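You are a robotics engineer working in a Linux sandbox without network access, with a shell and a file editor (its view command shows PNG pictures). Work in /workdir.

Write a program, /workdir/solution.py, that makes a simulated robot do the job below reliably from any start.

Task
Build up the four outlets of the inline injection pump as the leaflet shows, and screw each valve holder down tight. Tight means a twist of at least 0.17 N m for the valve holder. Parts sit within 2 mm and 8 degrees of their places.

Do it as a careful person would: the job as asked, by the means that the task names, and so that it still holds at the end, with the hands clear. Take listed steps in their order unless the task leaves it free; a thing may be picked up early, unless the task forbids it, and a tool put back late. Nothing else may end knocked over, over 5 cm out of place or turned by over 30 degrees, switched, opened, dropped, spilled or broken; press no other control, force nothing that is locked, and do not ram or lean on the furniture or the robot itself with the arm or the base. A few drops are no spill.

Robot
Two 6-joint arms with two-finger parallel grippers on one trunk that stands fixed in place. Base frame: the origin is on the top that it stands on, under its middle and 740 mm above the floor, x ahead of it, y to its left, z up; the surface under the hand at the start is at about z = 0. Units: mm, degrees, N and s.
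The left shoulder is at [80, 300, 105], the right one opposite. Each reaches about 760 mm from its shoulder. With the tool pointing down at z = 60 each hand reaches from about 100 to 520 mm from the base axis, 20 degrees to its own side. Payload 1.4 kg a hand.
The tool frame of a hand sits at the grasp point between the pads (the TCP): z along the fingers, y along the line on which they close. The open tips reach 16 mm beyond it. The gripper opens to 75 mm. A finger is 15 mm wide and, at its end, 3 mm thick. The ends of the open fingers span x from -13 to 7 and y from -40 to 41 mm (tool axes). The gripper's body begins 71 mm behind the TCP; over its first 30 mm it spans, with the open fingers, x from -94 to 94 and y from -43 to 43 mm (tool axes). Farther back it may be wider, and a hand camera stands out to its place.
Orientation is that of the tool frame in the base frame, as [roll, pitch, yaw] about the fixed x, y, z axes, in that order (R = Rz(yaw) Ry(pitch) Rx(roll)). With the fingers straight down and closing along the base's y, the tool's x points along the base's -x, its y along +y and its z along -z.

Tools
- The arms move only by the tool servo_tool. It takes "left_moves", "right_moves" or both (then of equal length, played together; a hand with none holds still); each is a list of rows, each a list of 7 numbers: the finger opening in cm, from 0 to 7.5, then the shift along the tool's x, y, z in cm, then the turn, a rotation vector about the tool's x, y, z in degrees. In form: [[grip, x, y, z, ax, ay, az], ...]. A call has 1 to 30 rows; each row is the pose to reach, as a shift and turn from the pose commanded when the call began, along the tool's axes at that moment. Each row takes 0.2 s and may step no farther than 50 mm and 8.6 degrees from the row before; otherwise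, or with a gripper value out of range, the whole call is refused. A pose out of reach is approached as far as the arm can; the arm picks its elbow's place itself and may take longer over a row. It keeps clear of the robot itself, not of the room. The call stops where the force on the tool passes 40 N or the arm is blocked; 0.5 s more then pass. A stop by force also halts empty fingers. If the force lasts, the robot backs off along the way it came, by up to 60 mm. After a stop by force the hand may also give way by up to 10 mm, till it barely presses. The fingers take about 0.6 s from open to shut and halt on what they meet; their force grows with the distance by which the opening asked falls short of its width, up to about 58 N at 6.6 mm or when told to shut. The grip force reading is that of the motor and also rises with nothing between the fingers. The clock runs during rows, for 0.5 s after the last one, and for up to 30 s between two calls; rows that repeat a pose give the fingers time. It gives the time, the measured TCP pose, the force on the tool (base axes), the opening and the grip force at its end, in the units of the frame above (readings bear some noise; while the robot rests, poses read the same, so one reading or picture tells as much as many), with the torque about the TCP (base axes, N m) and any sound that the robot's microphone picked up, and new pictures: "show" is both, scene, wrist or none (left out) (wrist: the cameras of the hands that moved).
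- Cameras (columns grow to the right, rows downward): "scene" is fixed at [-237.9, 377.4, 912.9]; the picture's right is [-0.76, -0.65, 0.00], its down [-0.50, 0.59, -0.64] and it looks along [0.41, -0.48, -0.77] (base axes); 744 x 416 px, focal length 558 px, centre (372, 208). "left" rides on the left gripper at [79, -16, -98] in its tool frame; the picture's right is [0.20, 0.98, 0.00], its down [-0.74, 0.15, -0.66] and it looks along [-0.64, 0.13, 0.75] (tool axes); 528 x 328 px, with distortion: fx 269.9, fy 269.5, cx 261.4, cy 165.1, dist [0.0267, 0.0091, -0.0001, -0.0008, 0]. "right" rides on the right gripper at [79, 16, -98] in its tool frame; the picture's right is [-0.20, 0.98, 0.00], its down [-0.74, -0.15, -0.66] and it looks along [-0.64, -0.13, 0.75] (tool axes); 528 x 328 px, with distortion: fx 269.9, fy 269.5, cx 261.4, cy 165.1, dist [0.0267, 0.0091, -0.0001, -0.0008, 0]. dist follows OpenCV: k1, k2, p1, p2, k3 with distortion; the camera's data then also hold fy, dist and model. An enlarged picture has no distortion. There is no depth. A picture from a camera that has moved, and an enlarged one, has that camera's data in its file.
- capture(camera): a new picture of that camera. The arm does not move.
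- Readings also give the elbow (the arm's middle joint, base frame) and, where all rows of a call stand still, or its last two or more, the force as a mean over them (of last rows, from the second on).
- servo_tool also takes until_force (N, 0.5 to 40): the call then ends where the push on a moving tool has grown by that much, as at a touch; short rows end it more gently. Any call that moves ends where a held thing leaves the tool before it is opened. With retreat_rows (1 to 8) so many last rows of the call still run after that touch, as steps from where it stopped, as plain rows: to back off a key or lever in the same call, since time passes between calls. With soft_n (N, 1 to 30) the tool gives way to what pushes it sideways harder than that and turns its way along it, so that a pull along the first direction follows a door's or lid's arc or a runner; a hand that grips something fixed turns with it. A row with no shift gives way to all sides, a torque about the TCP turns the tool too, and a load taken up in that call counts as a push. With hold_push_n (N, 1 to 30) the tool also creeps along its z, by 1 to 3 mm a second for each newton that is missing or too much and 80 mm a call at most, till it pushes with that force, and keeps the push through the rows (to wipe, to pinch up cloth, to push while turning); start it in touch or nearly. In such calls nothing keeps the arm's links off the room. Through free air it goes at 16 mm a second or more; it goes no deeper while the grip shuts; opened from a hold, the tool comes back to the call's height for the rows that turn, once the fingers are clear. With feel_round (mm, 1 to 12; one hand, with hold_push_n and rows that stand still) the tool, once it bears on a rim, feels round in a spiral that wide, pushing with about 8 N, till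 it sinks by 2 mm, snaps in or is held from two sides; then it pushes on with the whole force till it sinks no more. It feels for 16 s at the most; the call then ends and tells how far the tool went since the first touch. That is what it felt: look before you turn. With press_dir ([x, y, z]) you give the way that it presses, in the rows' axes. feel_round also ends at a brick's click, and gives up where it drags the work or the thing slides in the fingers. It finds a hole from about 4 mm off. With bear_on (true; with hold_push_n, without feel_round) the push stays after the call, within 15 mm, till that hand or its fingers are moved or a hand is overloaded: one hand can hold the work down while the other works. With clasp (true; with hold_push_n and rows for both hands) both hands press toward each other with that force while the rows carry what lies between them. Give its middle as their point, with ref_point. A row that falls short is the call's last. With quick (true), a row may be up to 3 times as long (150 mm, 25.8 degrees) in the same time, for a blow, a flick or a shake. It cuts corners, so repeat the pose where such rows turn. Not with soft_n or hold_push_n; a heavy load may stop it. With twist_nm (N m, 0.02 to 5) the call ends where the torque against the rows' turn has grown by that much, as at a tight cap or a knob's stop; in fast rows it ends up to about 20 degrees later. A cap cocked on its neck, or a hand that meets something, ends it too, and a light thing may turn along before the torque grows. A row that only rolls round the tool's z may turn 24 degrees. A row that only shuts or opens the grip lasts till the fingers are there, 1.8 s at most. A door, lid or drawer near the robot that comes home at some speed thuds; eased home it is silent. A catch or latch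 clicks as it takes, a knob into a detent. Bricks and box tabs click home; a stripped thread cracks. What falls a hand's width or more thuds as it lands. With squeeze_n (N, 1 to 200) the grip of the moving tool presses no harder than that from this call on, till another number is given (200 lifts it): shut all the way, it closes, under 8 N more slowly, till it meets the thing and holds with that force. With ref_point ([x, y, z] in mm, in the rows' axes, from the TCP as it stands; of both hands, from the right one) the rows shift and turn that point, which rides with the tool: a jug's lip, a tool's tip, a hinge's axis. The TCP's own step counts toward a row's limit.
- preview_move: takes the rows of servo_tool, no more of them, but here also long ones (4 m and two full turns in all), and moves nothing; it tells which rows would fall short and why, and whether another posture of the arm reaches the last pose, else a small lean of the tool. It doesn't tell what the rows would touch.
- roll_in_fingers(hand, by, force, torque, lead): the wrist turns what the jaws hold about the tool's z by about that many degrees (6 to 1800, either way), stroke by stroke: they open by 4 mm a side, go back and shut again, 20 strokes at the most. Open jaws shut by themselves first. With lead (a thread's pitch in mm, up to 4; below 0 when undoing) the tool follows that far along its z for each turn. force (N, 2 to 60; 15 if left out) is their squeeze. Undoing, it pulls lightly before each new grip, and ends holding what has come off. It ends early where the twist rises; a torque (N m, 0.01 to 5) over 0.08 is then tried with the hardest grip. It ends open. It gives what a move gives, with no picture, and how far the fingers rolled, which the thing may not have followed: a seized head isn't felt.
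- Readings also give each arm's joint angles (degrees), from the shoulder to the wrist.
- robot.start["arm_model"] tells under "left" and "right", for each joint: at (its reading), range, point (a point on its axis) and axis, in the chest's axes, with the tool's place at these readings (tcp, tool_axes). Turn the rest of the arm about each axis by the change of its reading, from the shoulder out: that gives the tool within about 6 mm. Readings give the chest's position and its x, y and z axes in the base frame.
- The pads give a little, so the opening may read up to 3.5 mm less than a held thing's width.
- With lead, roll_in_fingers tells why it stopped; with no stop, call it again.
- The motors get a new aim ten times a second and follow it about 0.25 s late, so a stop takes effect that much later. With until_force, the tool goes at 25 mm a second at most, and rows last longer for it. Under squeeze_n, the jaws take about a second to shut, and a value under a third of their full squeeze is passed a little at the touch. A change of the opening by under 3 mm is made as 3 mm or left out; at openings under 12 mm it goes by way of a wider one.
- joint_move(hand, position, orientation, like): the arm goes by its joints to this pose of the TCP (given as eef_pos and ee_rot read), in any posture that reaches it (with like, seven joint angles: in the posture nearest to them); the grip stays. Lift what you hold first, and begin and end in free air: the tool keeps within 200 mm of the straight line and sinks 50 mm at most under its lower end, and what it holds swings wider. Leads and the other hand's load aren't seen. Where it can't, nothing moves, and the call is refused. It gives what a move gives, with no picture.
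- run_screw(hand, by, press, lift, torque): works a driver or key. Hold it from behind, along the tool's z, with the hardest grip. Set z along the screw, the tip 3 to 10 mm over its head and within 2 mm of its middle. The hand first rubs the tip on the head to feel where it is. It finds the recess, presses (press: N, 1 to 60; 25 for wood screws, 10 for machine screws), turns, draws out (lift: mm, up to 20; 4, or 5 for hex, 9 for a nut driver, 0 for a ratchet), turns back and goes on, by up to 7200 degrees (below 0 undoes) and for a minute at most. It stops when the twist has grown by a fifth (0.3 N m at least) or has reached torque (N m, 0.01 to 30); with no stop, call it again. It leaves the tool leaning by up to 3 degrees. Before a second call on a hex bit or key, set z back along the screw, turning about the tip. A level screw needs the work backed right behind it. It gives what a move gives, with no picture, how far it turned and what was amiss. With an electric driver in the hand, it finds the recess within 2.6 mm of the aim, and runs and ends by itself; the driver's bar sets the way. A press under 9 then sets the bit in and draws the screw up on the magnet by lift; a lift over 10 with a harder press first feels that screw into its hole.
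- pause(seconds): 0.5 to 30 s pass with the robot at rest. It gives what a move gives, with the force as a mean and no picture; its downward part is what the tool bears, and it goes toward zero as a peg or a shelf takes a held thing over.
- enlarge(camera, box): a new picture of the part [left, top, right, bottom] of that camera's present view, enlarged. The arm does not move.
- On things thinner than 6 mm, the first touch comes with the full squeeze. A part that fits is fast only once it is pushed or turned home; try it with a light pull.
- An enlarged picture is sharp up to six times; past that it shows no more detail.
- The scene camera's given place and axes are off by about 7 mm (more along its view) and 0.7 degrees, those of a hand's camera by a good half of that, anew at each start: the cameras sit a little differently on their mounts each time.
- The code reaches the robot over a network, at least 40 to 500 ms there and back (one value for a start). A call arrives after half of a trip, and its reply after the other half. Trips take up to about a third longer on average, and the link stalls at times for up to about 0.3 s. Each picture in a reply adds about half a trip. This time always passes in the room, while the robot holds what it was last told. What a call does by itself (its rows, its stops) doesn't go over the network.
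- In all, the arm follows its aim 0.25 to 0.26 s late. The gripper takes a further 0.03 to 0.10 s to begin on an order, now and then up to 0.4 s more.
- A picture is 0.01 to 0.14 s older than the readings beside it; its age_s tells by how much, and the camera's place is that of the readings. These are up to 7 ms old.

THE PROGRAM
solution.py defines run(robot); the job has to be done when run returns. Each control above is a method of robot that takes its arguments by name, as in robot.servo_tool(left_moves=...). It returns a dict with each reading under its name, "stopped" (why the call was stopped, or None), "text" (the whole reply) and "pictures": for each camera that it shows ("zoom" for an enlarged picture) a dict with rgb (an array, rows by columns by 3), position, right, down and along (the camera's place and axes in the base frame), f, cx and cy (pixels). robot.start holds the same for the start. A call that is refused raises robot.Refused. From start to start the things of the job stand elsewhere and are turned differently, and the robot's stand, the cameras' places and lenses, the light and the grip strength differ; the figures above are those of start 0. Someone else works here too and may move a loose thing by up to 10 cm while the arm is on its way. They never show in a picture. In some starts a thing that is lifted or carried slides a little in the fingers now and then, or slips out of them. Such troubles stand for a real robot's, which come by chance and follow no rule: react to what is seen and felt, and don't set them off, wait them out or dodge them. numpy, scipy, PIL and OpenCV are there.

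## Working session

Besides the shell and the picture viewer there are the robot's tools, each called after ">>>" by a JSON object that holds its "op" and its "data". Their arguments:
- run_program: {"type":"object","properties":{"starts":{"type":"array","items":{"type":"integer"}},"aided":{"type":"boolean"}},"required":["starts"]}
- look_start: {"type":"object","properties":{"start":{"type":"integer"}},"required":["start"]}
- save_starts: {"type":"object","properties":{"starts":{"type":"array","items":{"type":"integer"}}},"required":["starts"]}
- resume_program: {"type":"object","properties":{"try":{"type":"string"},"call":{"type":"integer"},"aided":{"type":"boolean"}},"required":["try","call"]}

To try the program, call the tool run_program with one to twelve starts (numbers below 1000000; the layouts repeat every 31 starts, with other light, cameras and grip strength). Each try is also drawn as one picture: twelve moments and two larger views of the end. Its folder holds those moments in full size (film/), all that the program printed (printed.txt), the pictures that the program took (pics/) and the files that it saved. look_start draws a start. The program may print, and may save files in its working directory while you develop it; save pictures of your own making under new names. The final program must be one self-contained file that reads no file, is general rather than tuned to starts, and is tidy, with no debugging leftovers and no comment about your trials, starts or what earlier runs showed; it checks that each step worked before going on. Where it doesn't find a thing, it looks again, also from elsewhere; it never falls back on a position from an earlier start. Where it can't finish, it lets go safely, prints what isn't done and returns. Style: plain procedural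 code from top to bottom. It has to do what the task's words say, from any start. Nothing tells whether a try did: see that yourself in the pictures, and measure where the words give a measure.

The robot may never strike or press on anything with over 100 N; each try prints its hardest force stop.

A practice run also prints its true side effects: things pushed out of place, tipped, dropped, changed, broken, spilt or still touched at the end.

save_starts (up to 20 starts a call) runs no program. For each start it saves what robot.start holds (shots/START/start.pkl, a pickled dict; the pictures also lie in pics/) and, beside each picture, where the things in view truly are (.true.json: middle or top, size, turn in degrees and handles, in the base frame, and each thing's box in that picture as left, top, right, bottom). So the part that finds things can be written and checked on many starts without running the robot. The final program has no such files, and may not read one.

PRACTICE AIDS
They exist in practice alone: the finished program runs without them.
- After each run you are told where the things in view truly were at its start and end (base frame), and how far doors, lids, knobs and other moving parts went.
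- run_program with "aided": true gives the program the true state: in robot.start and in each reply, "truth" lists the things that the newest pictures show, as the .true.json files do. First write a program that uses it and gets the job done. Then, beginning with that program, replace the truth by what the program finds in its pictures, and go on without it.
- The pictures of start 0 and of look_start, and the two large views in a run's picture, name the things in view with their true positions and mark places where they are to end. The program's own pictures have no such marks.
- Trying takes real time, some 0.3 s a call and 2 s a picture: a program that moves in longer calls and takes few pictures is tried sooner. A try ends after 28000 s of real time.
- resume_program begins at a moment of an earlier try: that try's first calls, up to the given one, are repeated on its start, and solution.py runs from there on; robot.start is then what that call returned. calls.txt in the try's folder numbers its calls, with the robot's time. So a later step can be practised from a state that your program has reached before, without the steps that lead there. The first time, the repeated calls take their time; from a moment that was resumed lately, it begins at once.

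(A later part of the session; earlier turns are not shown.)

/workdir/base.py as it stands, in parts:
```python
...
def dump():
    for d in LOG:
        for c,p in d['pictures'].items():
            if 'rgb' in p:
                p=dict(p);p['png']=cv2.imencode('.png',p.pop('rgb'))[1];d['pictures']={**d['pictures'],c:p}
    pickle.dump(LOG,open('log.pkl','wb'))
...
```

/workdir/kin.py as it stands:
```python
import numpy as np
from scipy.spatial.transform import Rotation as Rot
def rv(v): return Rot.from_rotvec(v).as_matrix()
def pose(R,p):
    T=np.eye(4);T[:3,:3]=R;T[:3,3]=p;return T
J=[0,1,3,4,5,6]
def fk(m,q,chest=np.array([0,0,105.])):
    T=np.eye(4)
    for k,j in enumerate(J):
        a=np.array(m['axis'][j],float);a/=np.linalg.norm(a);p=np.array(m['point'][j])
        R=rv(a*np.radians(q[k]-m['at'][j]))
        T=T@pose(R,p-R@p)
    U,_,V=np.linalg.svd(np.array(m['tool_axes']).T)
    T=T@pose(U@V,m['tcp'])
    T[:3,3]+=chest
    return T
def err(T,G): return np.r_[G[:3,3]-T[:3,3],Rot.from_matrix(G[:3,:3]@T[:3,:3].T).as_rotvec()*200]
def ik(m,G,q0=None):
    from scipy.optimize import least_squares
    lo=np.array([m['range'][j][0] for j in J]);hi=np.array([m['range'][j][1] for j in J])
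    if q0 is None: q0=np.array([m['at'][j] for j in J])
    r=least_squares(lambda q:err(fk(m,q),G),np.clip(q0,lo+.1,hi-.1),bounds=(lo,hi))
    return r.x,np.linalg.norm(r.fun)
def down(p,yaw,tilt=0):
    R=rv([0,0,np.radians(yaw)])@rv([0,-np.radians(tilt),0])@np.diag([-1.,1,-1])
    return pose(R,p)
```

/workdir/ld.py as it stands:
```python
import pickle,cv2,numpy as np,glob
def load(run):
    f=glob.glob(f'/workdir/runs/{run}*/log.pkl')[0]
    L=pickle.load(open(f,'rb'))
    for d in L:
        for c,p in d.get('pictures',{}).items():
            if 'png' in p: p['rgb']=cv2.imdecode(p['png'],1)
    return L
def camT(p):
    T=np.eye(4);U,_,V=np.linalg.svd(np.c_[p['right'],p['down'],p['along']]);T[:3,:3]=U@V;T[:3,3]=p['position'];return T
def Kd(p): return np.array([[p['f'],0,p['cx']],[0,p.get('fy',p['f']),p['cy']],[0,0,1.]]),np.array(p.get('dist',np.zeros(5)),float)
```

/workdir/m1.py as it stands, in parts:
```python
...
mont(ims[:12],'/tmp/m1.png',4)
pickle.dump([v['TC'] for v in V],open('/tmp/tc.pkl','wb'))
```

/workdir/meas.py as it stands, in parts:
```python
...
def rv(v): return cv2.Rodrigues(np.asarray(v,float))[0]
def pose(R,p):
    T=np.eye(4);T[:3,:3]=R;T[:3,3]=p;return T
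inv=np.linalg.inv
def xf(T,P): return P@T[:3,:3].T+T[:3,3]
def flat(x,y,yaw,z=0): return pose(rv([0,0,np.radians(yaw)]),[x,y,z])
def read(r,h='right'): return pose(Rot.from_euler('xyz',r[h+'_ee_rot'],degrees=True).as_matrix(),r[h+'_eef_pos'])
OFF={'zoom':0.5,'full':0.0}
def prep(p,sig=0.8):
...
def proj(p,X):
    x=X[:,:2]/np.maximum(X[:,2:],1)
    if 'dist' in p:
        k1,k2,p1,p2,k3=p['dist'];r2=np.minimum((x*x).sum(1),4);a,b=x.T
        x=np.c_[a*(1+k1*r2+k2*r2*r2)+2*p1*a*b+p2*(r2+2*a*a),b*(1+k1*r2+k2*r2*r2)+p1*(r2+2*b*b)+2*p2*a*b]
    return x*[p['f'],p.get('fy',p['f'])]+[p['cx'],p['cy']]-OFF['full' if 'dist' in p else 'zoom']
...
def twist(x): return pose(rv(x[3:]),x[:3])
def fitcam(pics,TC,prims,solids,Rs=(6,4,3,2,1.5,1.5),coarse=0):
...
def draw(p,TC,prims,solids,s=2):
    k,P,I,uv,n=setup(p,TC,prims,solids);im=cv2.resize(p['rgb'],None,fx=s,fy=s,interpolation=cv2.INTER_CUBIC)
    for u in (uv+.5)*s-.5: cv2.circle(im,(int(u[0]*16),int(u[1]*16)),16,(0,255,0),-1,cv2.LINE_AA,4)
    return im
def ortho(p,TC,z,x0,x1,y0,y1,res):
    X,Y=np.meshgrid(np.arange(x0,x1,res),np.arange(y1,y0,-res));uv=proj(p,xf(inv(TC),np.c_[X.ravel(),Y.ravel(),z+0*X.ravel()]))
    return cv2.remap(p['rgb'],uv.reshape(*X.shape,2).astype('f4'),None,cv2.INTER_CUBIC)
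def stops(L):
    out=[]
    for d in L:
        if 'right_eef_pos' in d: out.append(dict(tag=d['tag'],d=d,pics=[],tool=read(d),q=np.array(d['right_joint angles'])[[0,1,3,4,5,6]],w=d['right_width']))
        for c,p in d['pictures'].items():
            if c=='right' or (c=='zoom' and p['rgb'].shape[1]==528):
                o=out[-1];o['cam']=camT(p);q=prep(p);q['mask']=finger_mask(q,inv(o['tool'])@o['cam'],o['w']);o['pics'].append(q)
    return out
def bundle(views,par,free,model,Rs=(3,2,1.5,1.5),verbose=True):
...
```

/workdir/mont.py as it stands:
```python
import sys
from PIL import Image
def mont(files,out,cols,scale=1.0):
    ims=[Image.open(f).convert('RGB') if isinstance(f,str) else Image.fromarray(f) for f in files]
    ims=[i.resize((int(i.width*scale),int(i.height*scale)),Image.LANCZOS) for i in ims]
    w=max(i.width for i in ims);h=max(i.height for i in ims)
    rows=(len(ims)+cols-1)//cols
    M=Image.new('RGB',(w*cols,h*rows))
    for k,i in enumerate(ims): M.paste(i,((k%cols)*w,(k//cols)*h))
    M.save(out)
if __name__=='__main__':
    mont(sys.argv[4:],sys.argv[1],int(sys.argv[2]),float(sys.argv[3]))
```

View /tmp/m1.png

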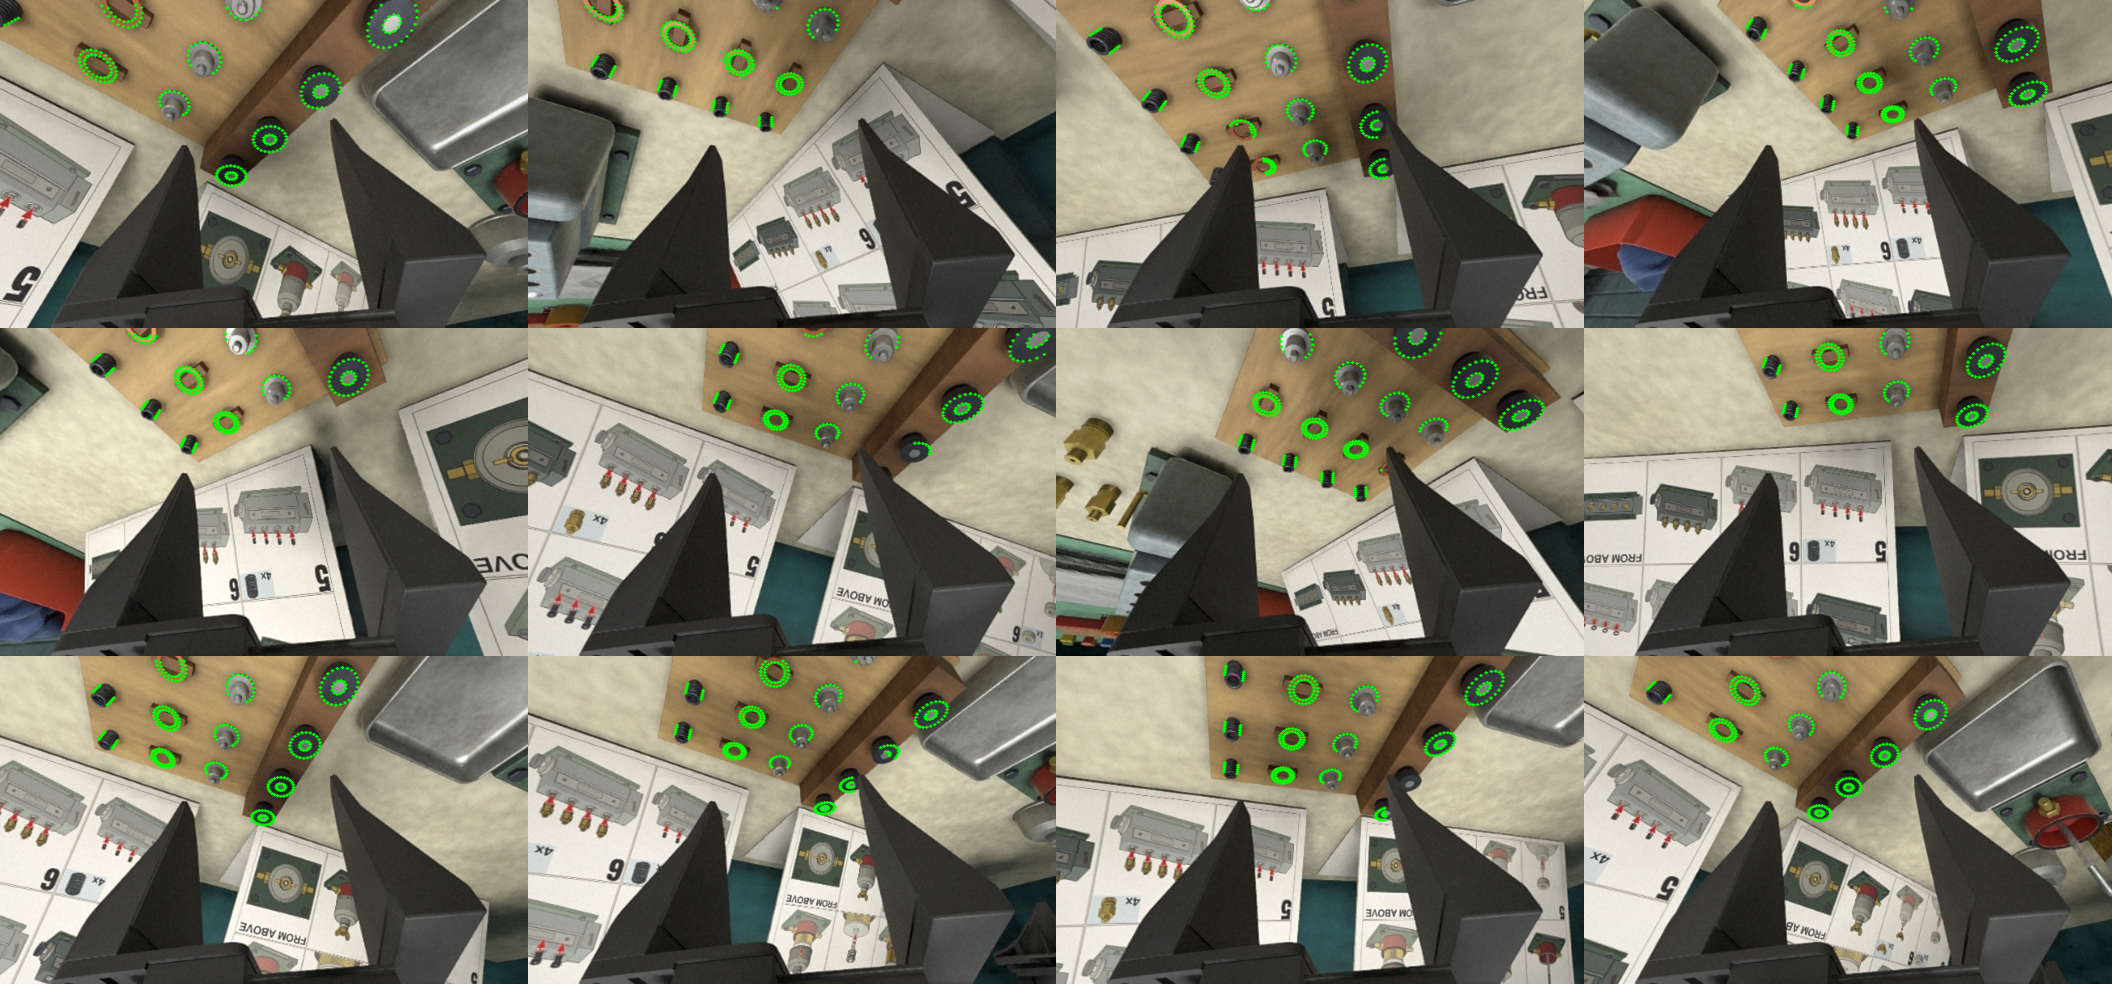

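```bash
cd /workdir; cat > m2.py <<'E'
from meas import *
from mont import mont
S=stops(load('006'))
B=flat(360.3,-252,-87)
par=dict(ub=-78,uv=-22,uw=30,us=80,rb=11,rdot=4,zb=59,rwo=10.8,rwi=7.8,zw=22,rvf=11,zvf=15,rvb=7,zvb=27,rs=6,zs=30)
def model(p):
    pr=[];so=[]
    for v in(-67.5,-22.5,22.5,67.5):
        pr+=[('c',p['ub'],v,p['zb'],p['rb'],24),('c',p['ub'],v,p['zb'],p['rdot'],12),('c',p['uw'],v,p['zw'],p['rwo'],24),('c',p['uw'],v,p['zw'],p['rwi'],20),('c',p['uv'],v,p['zvf'],p['rvf'],20),('s',p['us'],v,p['rs'],14,29,5)]
        so+=[('c',p['ub'],v,-1,p['rb'],49,p['zb']),('c',p['uv'],v,-1,7,12,28)]
    return pr,so
V=[s for s in S if s['tag']=='tray']
for v,T in zip(V,pickle.load(open('/tmp/tc.pkl','rb'))): v['TC']=T
# offset between full and zoom
import meas
for v in V[:12:2]:
    z=v['pics'][1];f=v['pics'][0]
    X,Y=np.meshgrid(np.arange(528.),np.arange(328.));P=np.c_[((X+.5-z['cx'])/z['f']).ravel(),((Y+.5-z['cy'])/z['f']).ravel(),np.ones(X.size)]*100
    uv=proj(f,P).reshape(328,528,2).astype('f4');a=cv2.remap(f['rgb'].mean(2).astype('f4'),uv,None,cv2.INTER_CUBIC);b=cv2.GaussianBlur(z['rgb'].mean(2).astype('f4'),(0,0),2)
    W=cv2.findTransformECC(b,a,np.eye(2,3,dtype='f4'),cv2.MOTION_AFFINE)[1];print(z['f'],z['cx'],z['cy'],(W@[264,164,1]-[264,164]).round(2),W[0,0].round(4),W[1,1].round(4))
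bundle(V,par,['ub','uv','us','rb','rdot','zb','rwo','rwi','rvf','zvf','rs'],model,Rs=(4,3,2,2))
ims=[]
for z,k in[(12,4),(12,6),(20,2),(45,4)]:
    v=V[k];im=ortho(v['pics'][0],v['TC'],z,-120,120,-120,120,.3)
    for g in range(-120,121,20):
        c=int((g+120)/.3);cv2.line(im,(c,0),(c,799),(0,0,255),1);cv2.line(im,(0,800-c),(799,800-c),(0,0,255),1);cv2.putText(im,str(g),(c,12),0,.4,(255,255,0));cv2.putText(im,str(g),(0,800-c),0,.4,(255,255,0))
    ims.append(im)
mont(ims,'/tmp/m1.png',2,.9)
pickle.dump([v['TC'] for v in V],open('/tmp/tc2.pkl','wb'))
E
python3 m2.py
```

```text
681.5 264.7 340.0 [-1.45 -1.18] 1.0004 1.0051
681.5 264.7 340.0 [-1.08 -0.9 ] 1.0006 1.0034
681.5 264.7 340.0 [-1.11 -0.81] 1.0006 1.0013
681.5 264.7 340.0 [-1.44 -0.79] 1.0009 1.001
681.5 264.7 340.0 [-1.23 -0.97] 1.0 1.0017
681.5 264.7 340.0 [-1.23 -0.76] 0.9999 1.0001
ub=-78.75(0.04) uv=-22.00(0.02) us=79.92(0.02) rb=10.96(0.01) rdot=3.98(0.01) zb=57.21(0.11) rwo=10.95(0.01) rwi=7.49(0.01) rvf=10.95(0.01) zvf=15.23(0.06) rs=5.59(0.01) | res 0.311
```

View /tmp/m1.png

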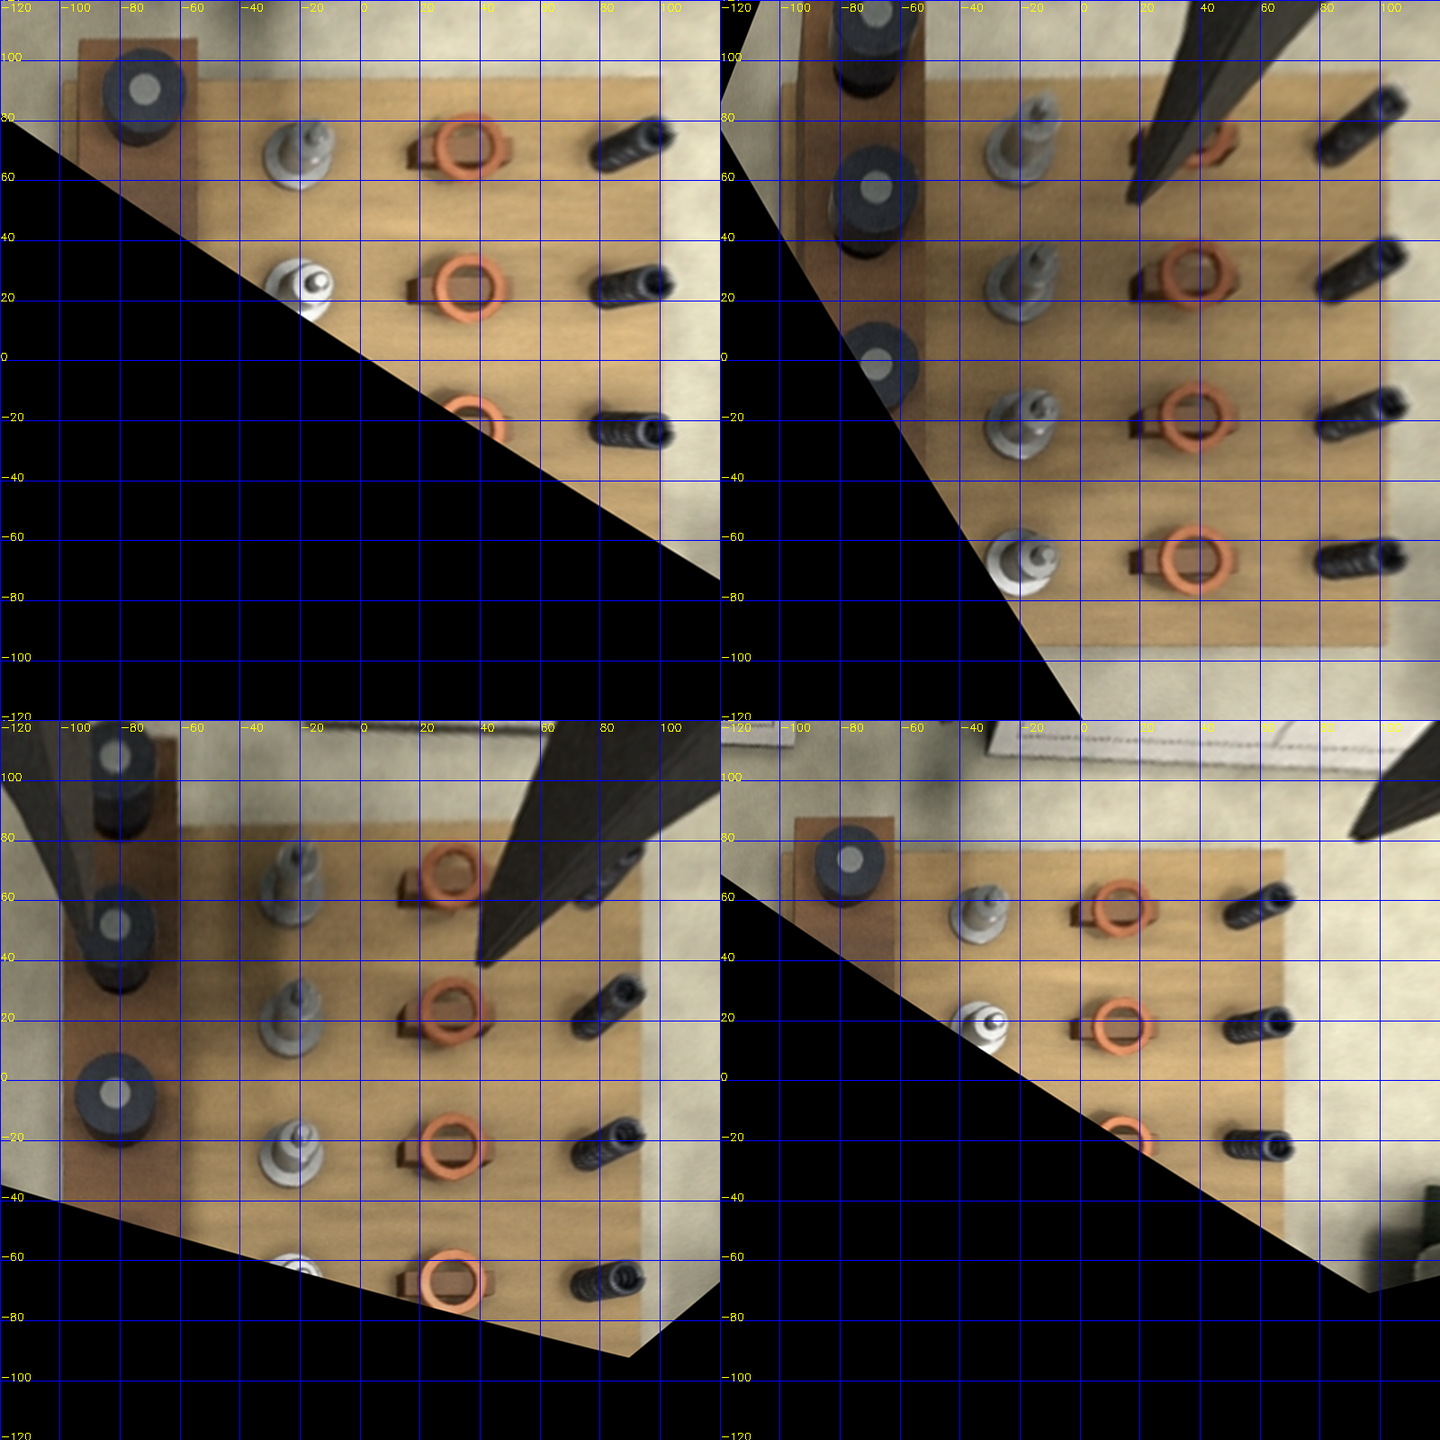

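```bash
cd /workdir; sed -i "s/'full':0.0/'full':0.5/" meas.py; cat > m3.py <<'E'
from meas import *
from mont import mont
S=stops(load('006'))
B=flat(360.3,-252,-87)
par=dict(ub=-78,uv=-22,uw=30,us=80,rb=11,rdot=4,zb=58.5,zbh=49,rwo=11,rwi=7.5,zw=22,rvf=11,zvf=15,rvb=7,zvb=27,rvp=3,rvt=2,zvt=34,rs=5.6,zs=30,
 u0=-100,u1=100,v1=95,zt=12,k0=-95,k1=-61,kv=90,kz=44,g0=16,g1=44,gv=4,gz=20,rsh=8)
def rect(x0,x1,y0,y1,z,n,m): return [('l',(x0,y0,z),(x1,y0,z),n),('l',(x1,y0,z),(x1,y1,z),m),('l',(x1,y1,z),(x0,y1,z),n),('l',(x0,y1,z),(x0,y0,z),m)]
def model(p):
    pr=rect(p['u0'],p['u1'],-p['v1'],p['v1'],p['zt'],50,50)+rect(p['k0'],p['k1'],-p['kv'],p['kv'],p['kz'],10,45)
    so=[('b',(p['k0'],-p['kv'],0),(p['k1'],p['kv'],p['kz']))]
    for v in(-67.5,-22.5,22.5,67.5):
        pr+=[('c',p['ub'],v,p['zb'],p['rb'],24),('c',p['ub'],v,p['zb'],p['rdot'],12),('c',p['ub'],v,p['zbh'],p['rb'],24),('s',p['ub'],v,p['rb'],51,57,3),
          ('c',p['uw'],v,p['zw'],p['rwo'],24),('c',p['uw'],v,p['zw'],p['rwi'],20),('c',p['uv'],v,p['zvf'],p['rvf'],20),('c',p['uv'],v,p['zvb'],p['rvb'],20),('s',p['uv'],v,p['rvb'],16,26,4),('s',p['uv'],v,p['rvp'],29,32,2),('c',p['uv'],v,p['zvt'],p['rvt'],8),('s',p['us'],v,p['rs'],14,29,5)]
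        pr+=rect(p['g0'],p['g1'],v-p['gv'],v+p['gv'],p['gz'],10,3)
        so+=[('c',p['ub'],v,-1,p['rb'],p['zbh'],p['zb']),('c',p['uv'],v,-1,p['rvb'],12,p['zvb']),('c',p['uv'],v,-1,p['rvp'],12,p['zvt']-1),('c',p['uw'],v,7.5,11,20,22),('c',p['us'],v,-1,6,12,31)]
    return pr,so
V=[s for s in S if s['tag']=='tray']
for v,T in zip(V,pickle.load(open('/tmp/tc2.pkl','rb'))): v['TC']=T
fr=[k for k in par if k not in('uw','zw','rsh')]
bundle(V,par,fr,model,Rs=(4,4,3,3))
bundle(V,par,fr,model,Rs=(3,2,2,1.5))
mont([draw(V[k]['pics'][1],V[k]['TC'],*model(par)) for k in (0,4,8,10)],'/tmp/m1.png',2)
W=[s for s in S if s['tag']=='small']
for v in W:
    E=B@V[4]['TC']@inv(V[4]['cam'])
    v['TC'],r,_=fitcam(v['pics'],inv(B)@E@v['cam'],*model(par),coarse=30,Rs=(8,6,6,4,4,3,3,2,2,1.5,1.5))
    t=B@v['TC']@inv(v['cam'])@v['tool']
    print(round(r,2),v['tool'][:3,3],(t[:3,3]-v['tool'][:3,3]).round(2),np.degrees(Rot.from_matrix(t[:3,:3]@v['tool'][:3,:3].T).as_rotvec()).round(2),v['q'])
pickle.dump((par,[(v['q'],v['tool'],v['cam'],v['TC'],v['cov']) for v in V]),open('tray_fit.pkl','wb'))
E
time python3 m3.py
```

```text
ub=-78.23(0.02) uv=-22.10(0.01) us=80.00(0.40) rb=10.91(0.01) rdot=4.01(0.01) zb=58.86(0.04) zbh=50.36(0.04) rwo=10.98(0.01) rwi=7.41(0.01) rvf=10.96(0.01) zvf=15.95(0.03) rvb=6.89(0.01) zvb=27.25(0.02) rvp=3.04(0.01) rvt=1.88(0.01) zvt=34.47(0.03) rs=5.60(0.40) zs=30.00(0.40) u0=-100.14(0.04) u1=99.81(0.03) v1=94.97(0.02) zt=11.50(0.03) k0=-95.07(0.02) k1=-61.23(0.02) kv=89.82(0.03) kz=43.94(0.04) g0=14.86(0.02) g1=44.71(0.02) gv=3.92(0.01) gz=20.14(0.02) | res 0.281
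ub=-78.22(0.02) uv=-22.16(0.01) us=80.00(0.40) rb=10.92(0.01) rdot=3.99(0.01) zb=58.83(0.04) zbh=50.50(0.04) rwo=10.91(0.01) rwi=7.48(0.01) rvf=10.96(0.01) zvf=15.85(0.03) rvb=6.93(0.01) zvb=27.15(0.02) rvp=3.10(0.01) rvt=1.77(0.01) zvt=34.41(0.03) rs=5.60(0.40) zs=30.00(0.40) u0=-100.17(0.04) u1=99.65(0.03) v1=94.91(0.02) zt=11.46(0.04) k0=-95.08(0.03) k1=-61.23(0.02) kv=89.82(0.03) kz=43.89(0.04) g0=14.87(0.02) g1=44.70(0.02) gv=3.91(0.01) gz=19.99(0.02) | res 0.254
0.34 [ 370.4 -259.3   89.1] [-4.74  0.94  2.65] [-0.38 -1.34 -0.68] [ 7.7 14.7 95.5 65.2 89.8 -2.6]
0.32 [ 369.8 -258.5   89.6] [-4.46  0.41  2.52] [-0.38 -1.34 -0.77] [ 7.9 14.5 95.6 65.2 89.8 -2.4]
0.34 [ 369.3 -257.1   89.5] [-4.6   0.6   2.55] [-0.38 -1.37 -0.76] [ 8.1 14.5 95.6 65.2 89.8 -2.2]
0.31 [ 369.  -257.9   89.2] [-4.81  1.41  2.4 ] [-0.4  -1.4  -0.62] [ 8.  14.5 95.8 65.2 89.8 -2.2]
0.31 [ 369.1 -258.2   89.3] [-4.87  1.68  2.37] [-0.4  -1.34 -0.58] [ 7.9 14.5 95.8 65.2 89.8 -2.2]
0.32 [ 369.4 -259.5   89.2] [-4.95  2.1   2.48] [-0.36 -1.34 -0.46] [ 7.7 14.4 95.8 65.2 89.8 -2.2]
0.32 [ 369.7 -260.5   89.1] [-5.02  1.94  2.61] [-0.38 -1.37 -0.53] [ 7.5 14.4 95.8 65.1 89.8 -2.4]
0.34 [ 369.9 -262.6   89.1] [-4.73  2.09  2.36] [-0.37 -1.34 -0.48] [ 7.1 14.4 95.8 65.1 89.8 -2.7]
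0.36 [ 371.5 -262.6   89.4] [-4.82  2.05  2.92] [-0.39 -1.41 -0.52] [ 7.1 14.6 95.5 65.1 89.8 -2.7]
0.32 [ 371.6 -262.6   89.4] [-4.84  2.01  2.82] [-0.39 -1.41 -0.52] [ 7.1 14.6 95.5 65.1 89.8 -2.7]
0.31 [ 373.5 -262.3   89.7] [-4.83  1.75  2.85] [-0.37 -1.44 -0.58] [ 7.2 14.9 95.  65.1 89.9 -2.7]
0.33 [ 373.6 -262.3   89.7] [-4.73  1.72  2.89] [-0.35 -1.41 -0.59] [ 7.2 14.9 95.  65.1 89.9 -2.7]
0.33 [ 372.5 -262.1   89.5] [-4.78  1.56  2.65] [-0.32 -1.35 -0.6 ] [ 7.2 14.8 95.2 65.1 89.9 -2.7]
0.38 [ 371.1 -262.4   88.8] [-4.72  1.46  2.55] [-0.34 -1.35 -0.63] [ 7.2 14.6 95.6 65.1 89.9 -2.7]
0.33 [ 367.9 -262.7   88.6] [-4.66  1.19  2.64] [-0.38 -1.38 -0.66] [ 7.2 14.1 96.3 65.  89.9 -2.7]
0.34 [ 368.9 -262.1   90.4] [-4.86  0.96  2.29] [-0.36 -1.35 -0.74] [ 7.3 14.1 95.9 65.2 89.9 -2.7]
0.33 [ 369.1 -262.3   92.6] [-4.81  0.96  2.42] [-0.35 -1.39 -0.69] [ 7.3 14.  95.6 65.5 89.9 -2.7]
0.33 [ 368.9 -262.9   92.1] [-4.97  1.8   2.64] [-0.34 -1.39 -0.55] [ 7.2 14.  95.7 65.5 89.9 -2.7]
0.32 [ 368.9 -262.6   91. ] [-4.76  1.49  2.83] [-0.33 -1.42 -0.6 ] [ 7.2 14.  95.9 65.2 89.9 -2.7]
real	0m23.712s
user	0m24.282s
sys	0m0.608s
```

View /tmp/m1.png

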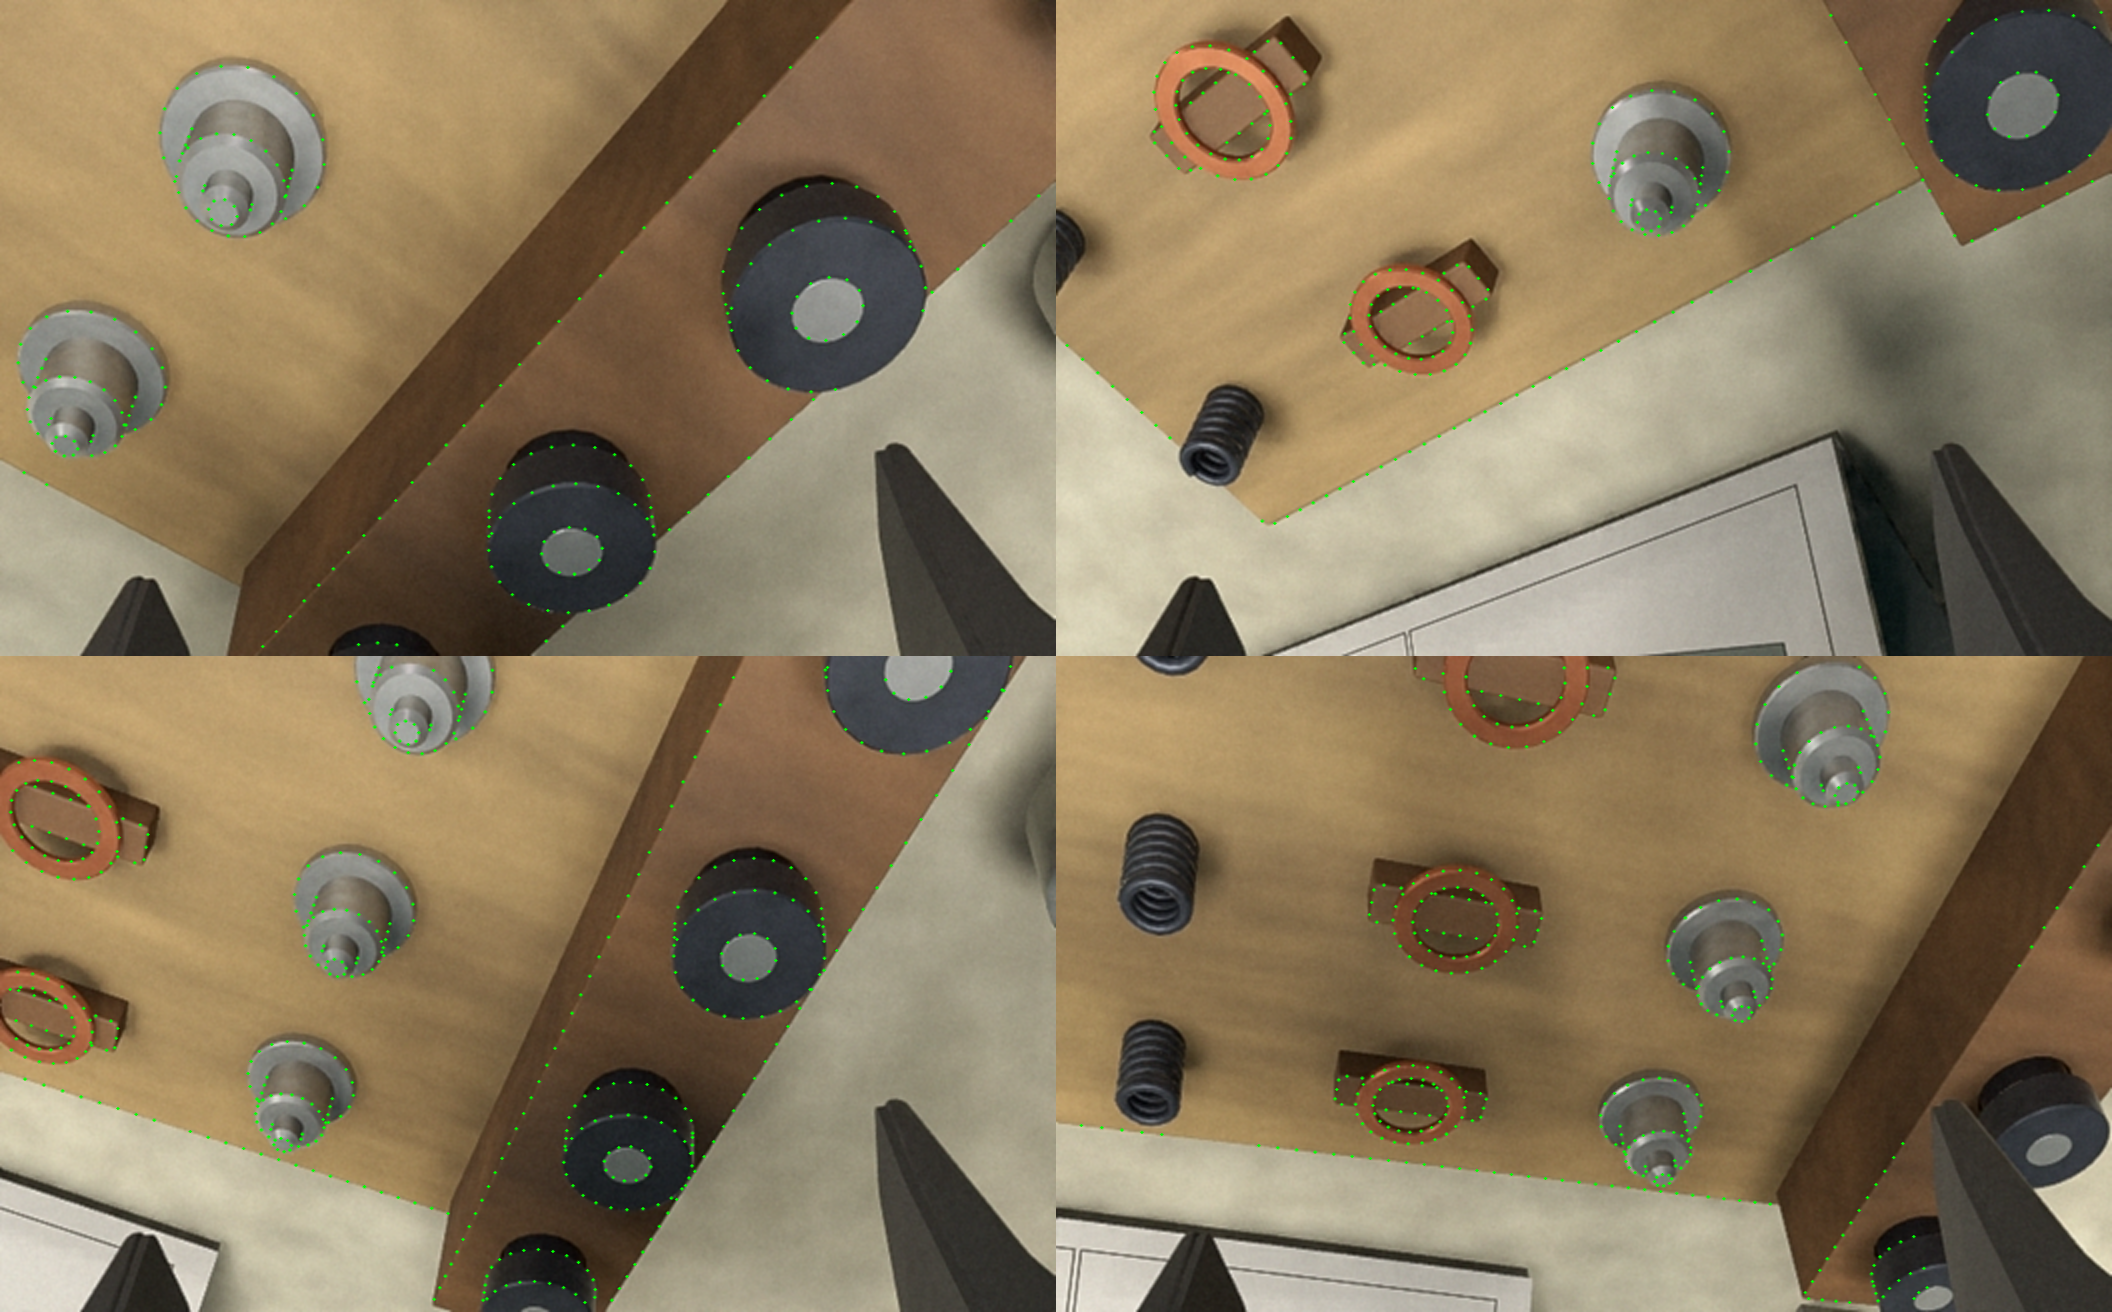

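```bash
cd /workdir; cat > errm.py <<'E'
from meas import *
import kin
from scipy.optimize import least_squares
m=pickle.load(open('shots/1/start.pkl','rb'))['arm_model']['right']
def axes(q):
    T=np.eye(4);A=[];P=[]
    for k,j in enumerate(kin.J):
        a=np.array(m['axis'][j],float);a/=np.linalg.norm(a);p=np.array(m['point'][j])
        A.append(T[:3,:3]@a);P.append(xf(T,p)+[0,0,105])
        R=rv(a*np.radians(q[k]-m['at'][j]));T=T@pose(R,p-R@p)
    return np.array(A),np.array(P)
def grav(q,tool):
    A,P=axes(q);g=np.array([0,0,-1.])
    ms=[(1,(P[1]+P[2])/2,1.3),(2,(P[2]+P[3])/2,1.0),(3,(P[3]+P[4])/2,.45),(4,P[5],.4),(5,xf(tool,np.array([-43,0,-90.])),.7)]
    return np.array([sum(np.cross(c-P[j],g*w)@A[j] for k,c,w in ms if k>=j) for j in range(6)])*9.81e-3
def pred(x,q,tool,cam):
    A,P=axes(q);d=np.radians(x[:6]+x[6:12]*grav(q,tool));T=np.eye(4)
    for a,p,e in zip(A,P,d): R=rv(a*e);T=T@pose(R,p-R@p)
    return pose(rv(np.radians(np.r_[x[18:20],0])),[0,0,x[20]])@T@cam@twist(np.r_[x[12:15],np.radians(x[15:18])])
def diff(A,B): D=inv(A)@B;return np.r_[D[:3,3],Rot.from_matrix(D[:3,:3]).as_rotvec()]
def fit(sets,sig,show=True):
    def res(x,raw=False):
        r=[]
        for i,(T0,V) in enumerate(sets):
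            e=x[21+4*i:25+4*i];O=T0@flat(*e[:3],e[3]*(i>0))
            for q,tool,cam,TC,cov in V:
                Pm=pred(x,q,tool,cam);d=diff(O@TC,Pm)
                if raw: X=inv(cam)@tool;a=O@TC@X;b=Pm@X;r.append(np.r_[a[:3,3]-b[:3,3],np.degrees(Rot.from_matrix(a[:3,:3]@b[:3,:3].T).as_rotvec())])
                else: r.append(np.linalg.solve(np.linalg.cholesky(cov*.3+np.diag([.3**2]*3+[np.radians(.1)**2]*3)),d))
        if raw: return np.array(r)
        return np.concatenate(r+[x[:21]/sig,x[21:]/np.array([.5,.5,.3,1]+[20,20,3,10]*(len(sets)-1))])
    s=least_squares(res,np.zeros(21+4*len(sets)),loss='soft_l1');r=res(s.x,True)
    if show: print('off',s.x[:6].round(2),'comp',s.x[6:12].round(2),'cam',s.x[12:18].round(2),'base',s.x[18:21].round(2),s.x[21:].round(2),'\n rms',r.std(0).round(2),'cost',round(s.cost,1))
    return s.x,r
if __name__=='__main__':
    par,V=pickle.load(open('tray_fit.pkl','rb'))
    print(np.round([np.linalg.norm(kin.fk(m,v[0])[:3,3]-v[1][:3,3]) for v in V],1))
    B=flat(360.3,-252,-87)
    x,r=fit([(B,V)],np.r_[[2]*6,[1e-3]*6,[4]*3,[.5]*3,[1e-3]*3])
    x,r=fit([(B,V)],np.r_[[2]*6,[1]*6,[4]*3,[.5]*3,[1e-3]*3])
    print(r.round(1)[:10])
    pickle.dump(x,open('/tmp/x.pkl','wb'))
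E
python3 errm.py; cat > m4.py <<'E'
from errm import *
from mont import mont
S=stops(load('006'));x=pickle.load(open('/tmp/x.pkl','rb'))
V=[s for s in S if s['tag']=='pump']
PB=flat(277,-535,-90)
par=dict(pitch=48,ri=11.5,ro=16,zt=120)
def model(p):
    pr=[]
    for k in(-1.5,-.5,.5,1.5): pr+=[('c',k*p['pitch'],0,p['zt'],p['ri'],30),('c',k*p['pitch'],0,p['zt'],p['ro'],30)]
    return pr,[]
ims=[]
for v in V:
    v['TC']=inv(PB)@pred(x,v['q'],v['tool'],v['cam'])
for k in(0,1,2,3,5,7):
    v=V[k];im=ortho(v['pics'][0],v['TC'],120,-130,130,-50,50,.25)
    for g in range(-120,121,20):
        c=int((g+130)/.25);cv2.line(im,(c,0),(c,799),(0,0,255),1);cv2.putText(im,str(g),(c,12),0,.4,(255,255,0))
    for g in range(-40,41,20):
        c=int((50-g)/.25);cv2.line(im,(0,c),(1100,c),(0,0,255),1)
    ims.append(im)
mont(ims,'/tmp/m1.png',2,.9)
E
python3 m4.py
```

```text
[0.2 0.4 0.3 0.3 0.2 0.3 0.2 0.1 0.3 0.5 0.6 0.3 0.5 0.3 0.6 0.1 0.4 0.5
 0.3 0.3 0.2 0.4 0.5 0.4 0.2 0.3]
off [ 0.29 -0.45  0.77 -2.05  0.92  0.77] comp [-0.  0.  0.  0.  0.  0.] cam [ 1.1   1.52 -5.96  0.52  0.17  0.15] base [ 0. -0. -0.] [-0.03  6.1   0.05  0.  ] 
 rms [0.35 0.77 0.3  0.11 0.08 0.14] cost 79.7
off [ 0.35 -1.15  1.06 -1.83  0.96  0.78] comp [-0.    0.06 -0.04  0.39  1.32 -0.01] cam [ 1.08  0.64 -4.79  0.41  0.2   0.2 ] base [-0. -0. -0.] [-0.    4.74  0.09  0.  ] 
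 rms [0.29 0.72 0.21 0.11 0.06 0.14] cost 70.1
[[ 0.2 -0.4 -0.2 -0.2 -0.1 -0.1]
 [ 0.1  0.7 -0.1  0.1  0.1  0.2]
 [ 0.4 -0.8 -0.1 -0.2 -0.  -0.2]
 [-0.3  0.8  0.2  0.   0.   0.1]
 [ 0.3 -1.2 -0.1 -0.1 -0.1 -0.2]
 [-0.1  0.7  0.  -0.1 -0.   0.1]
 [ 0.4 -0.6 -0.1 -0.  -0.  -0.2]
 [-0.   0.6 -0.  -0.   0.   0.1]
 [-0.  -0.1 -0.1 -0.2 -0.  -0. ]
 [ 0.2 -0.4  0.4  0.1 -0.   0.1]]
```

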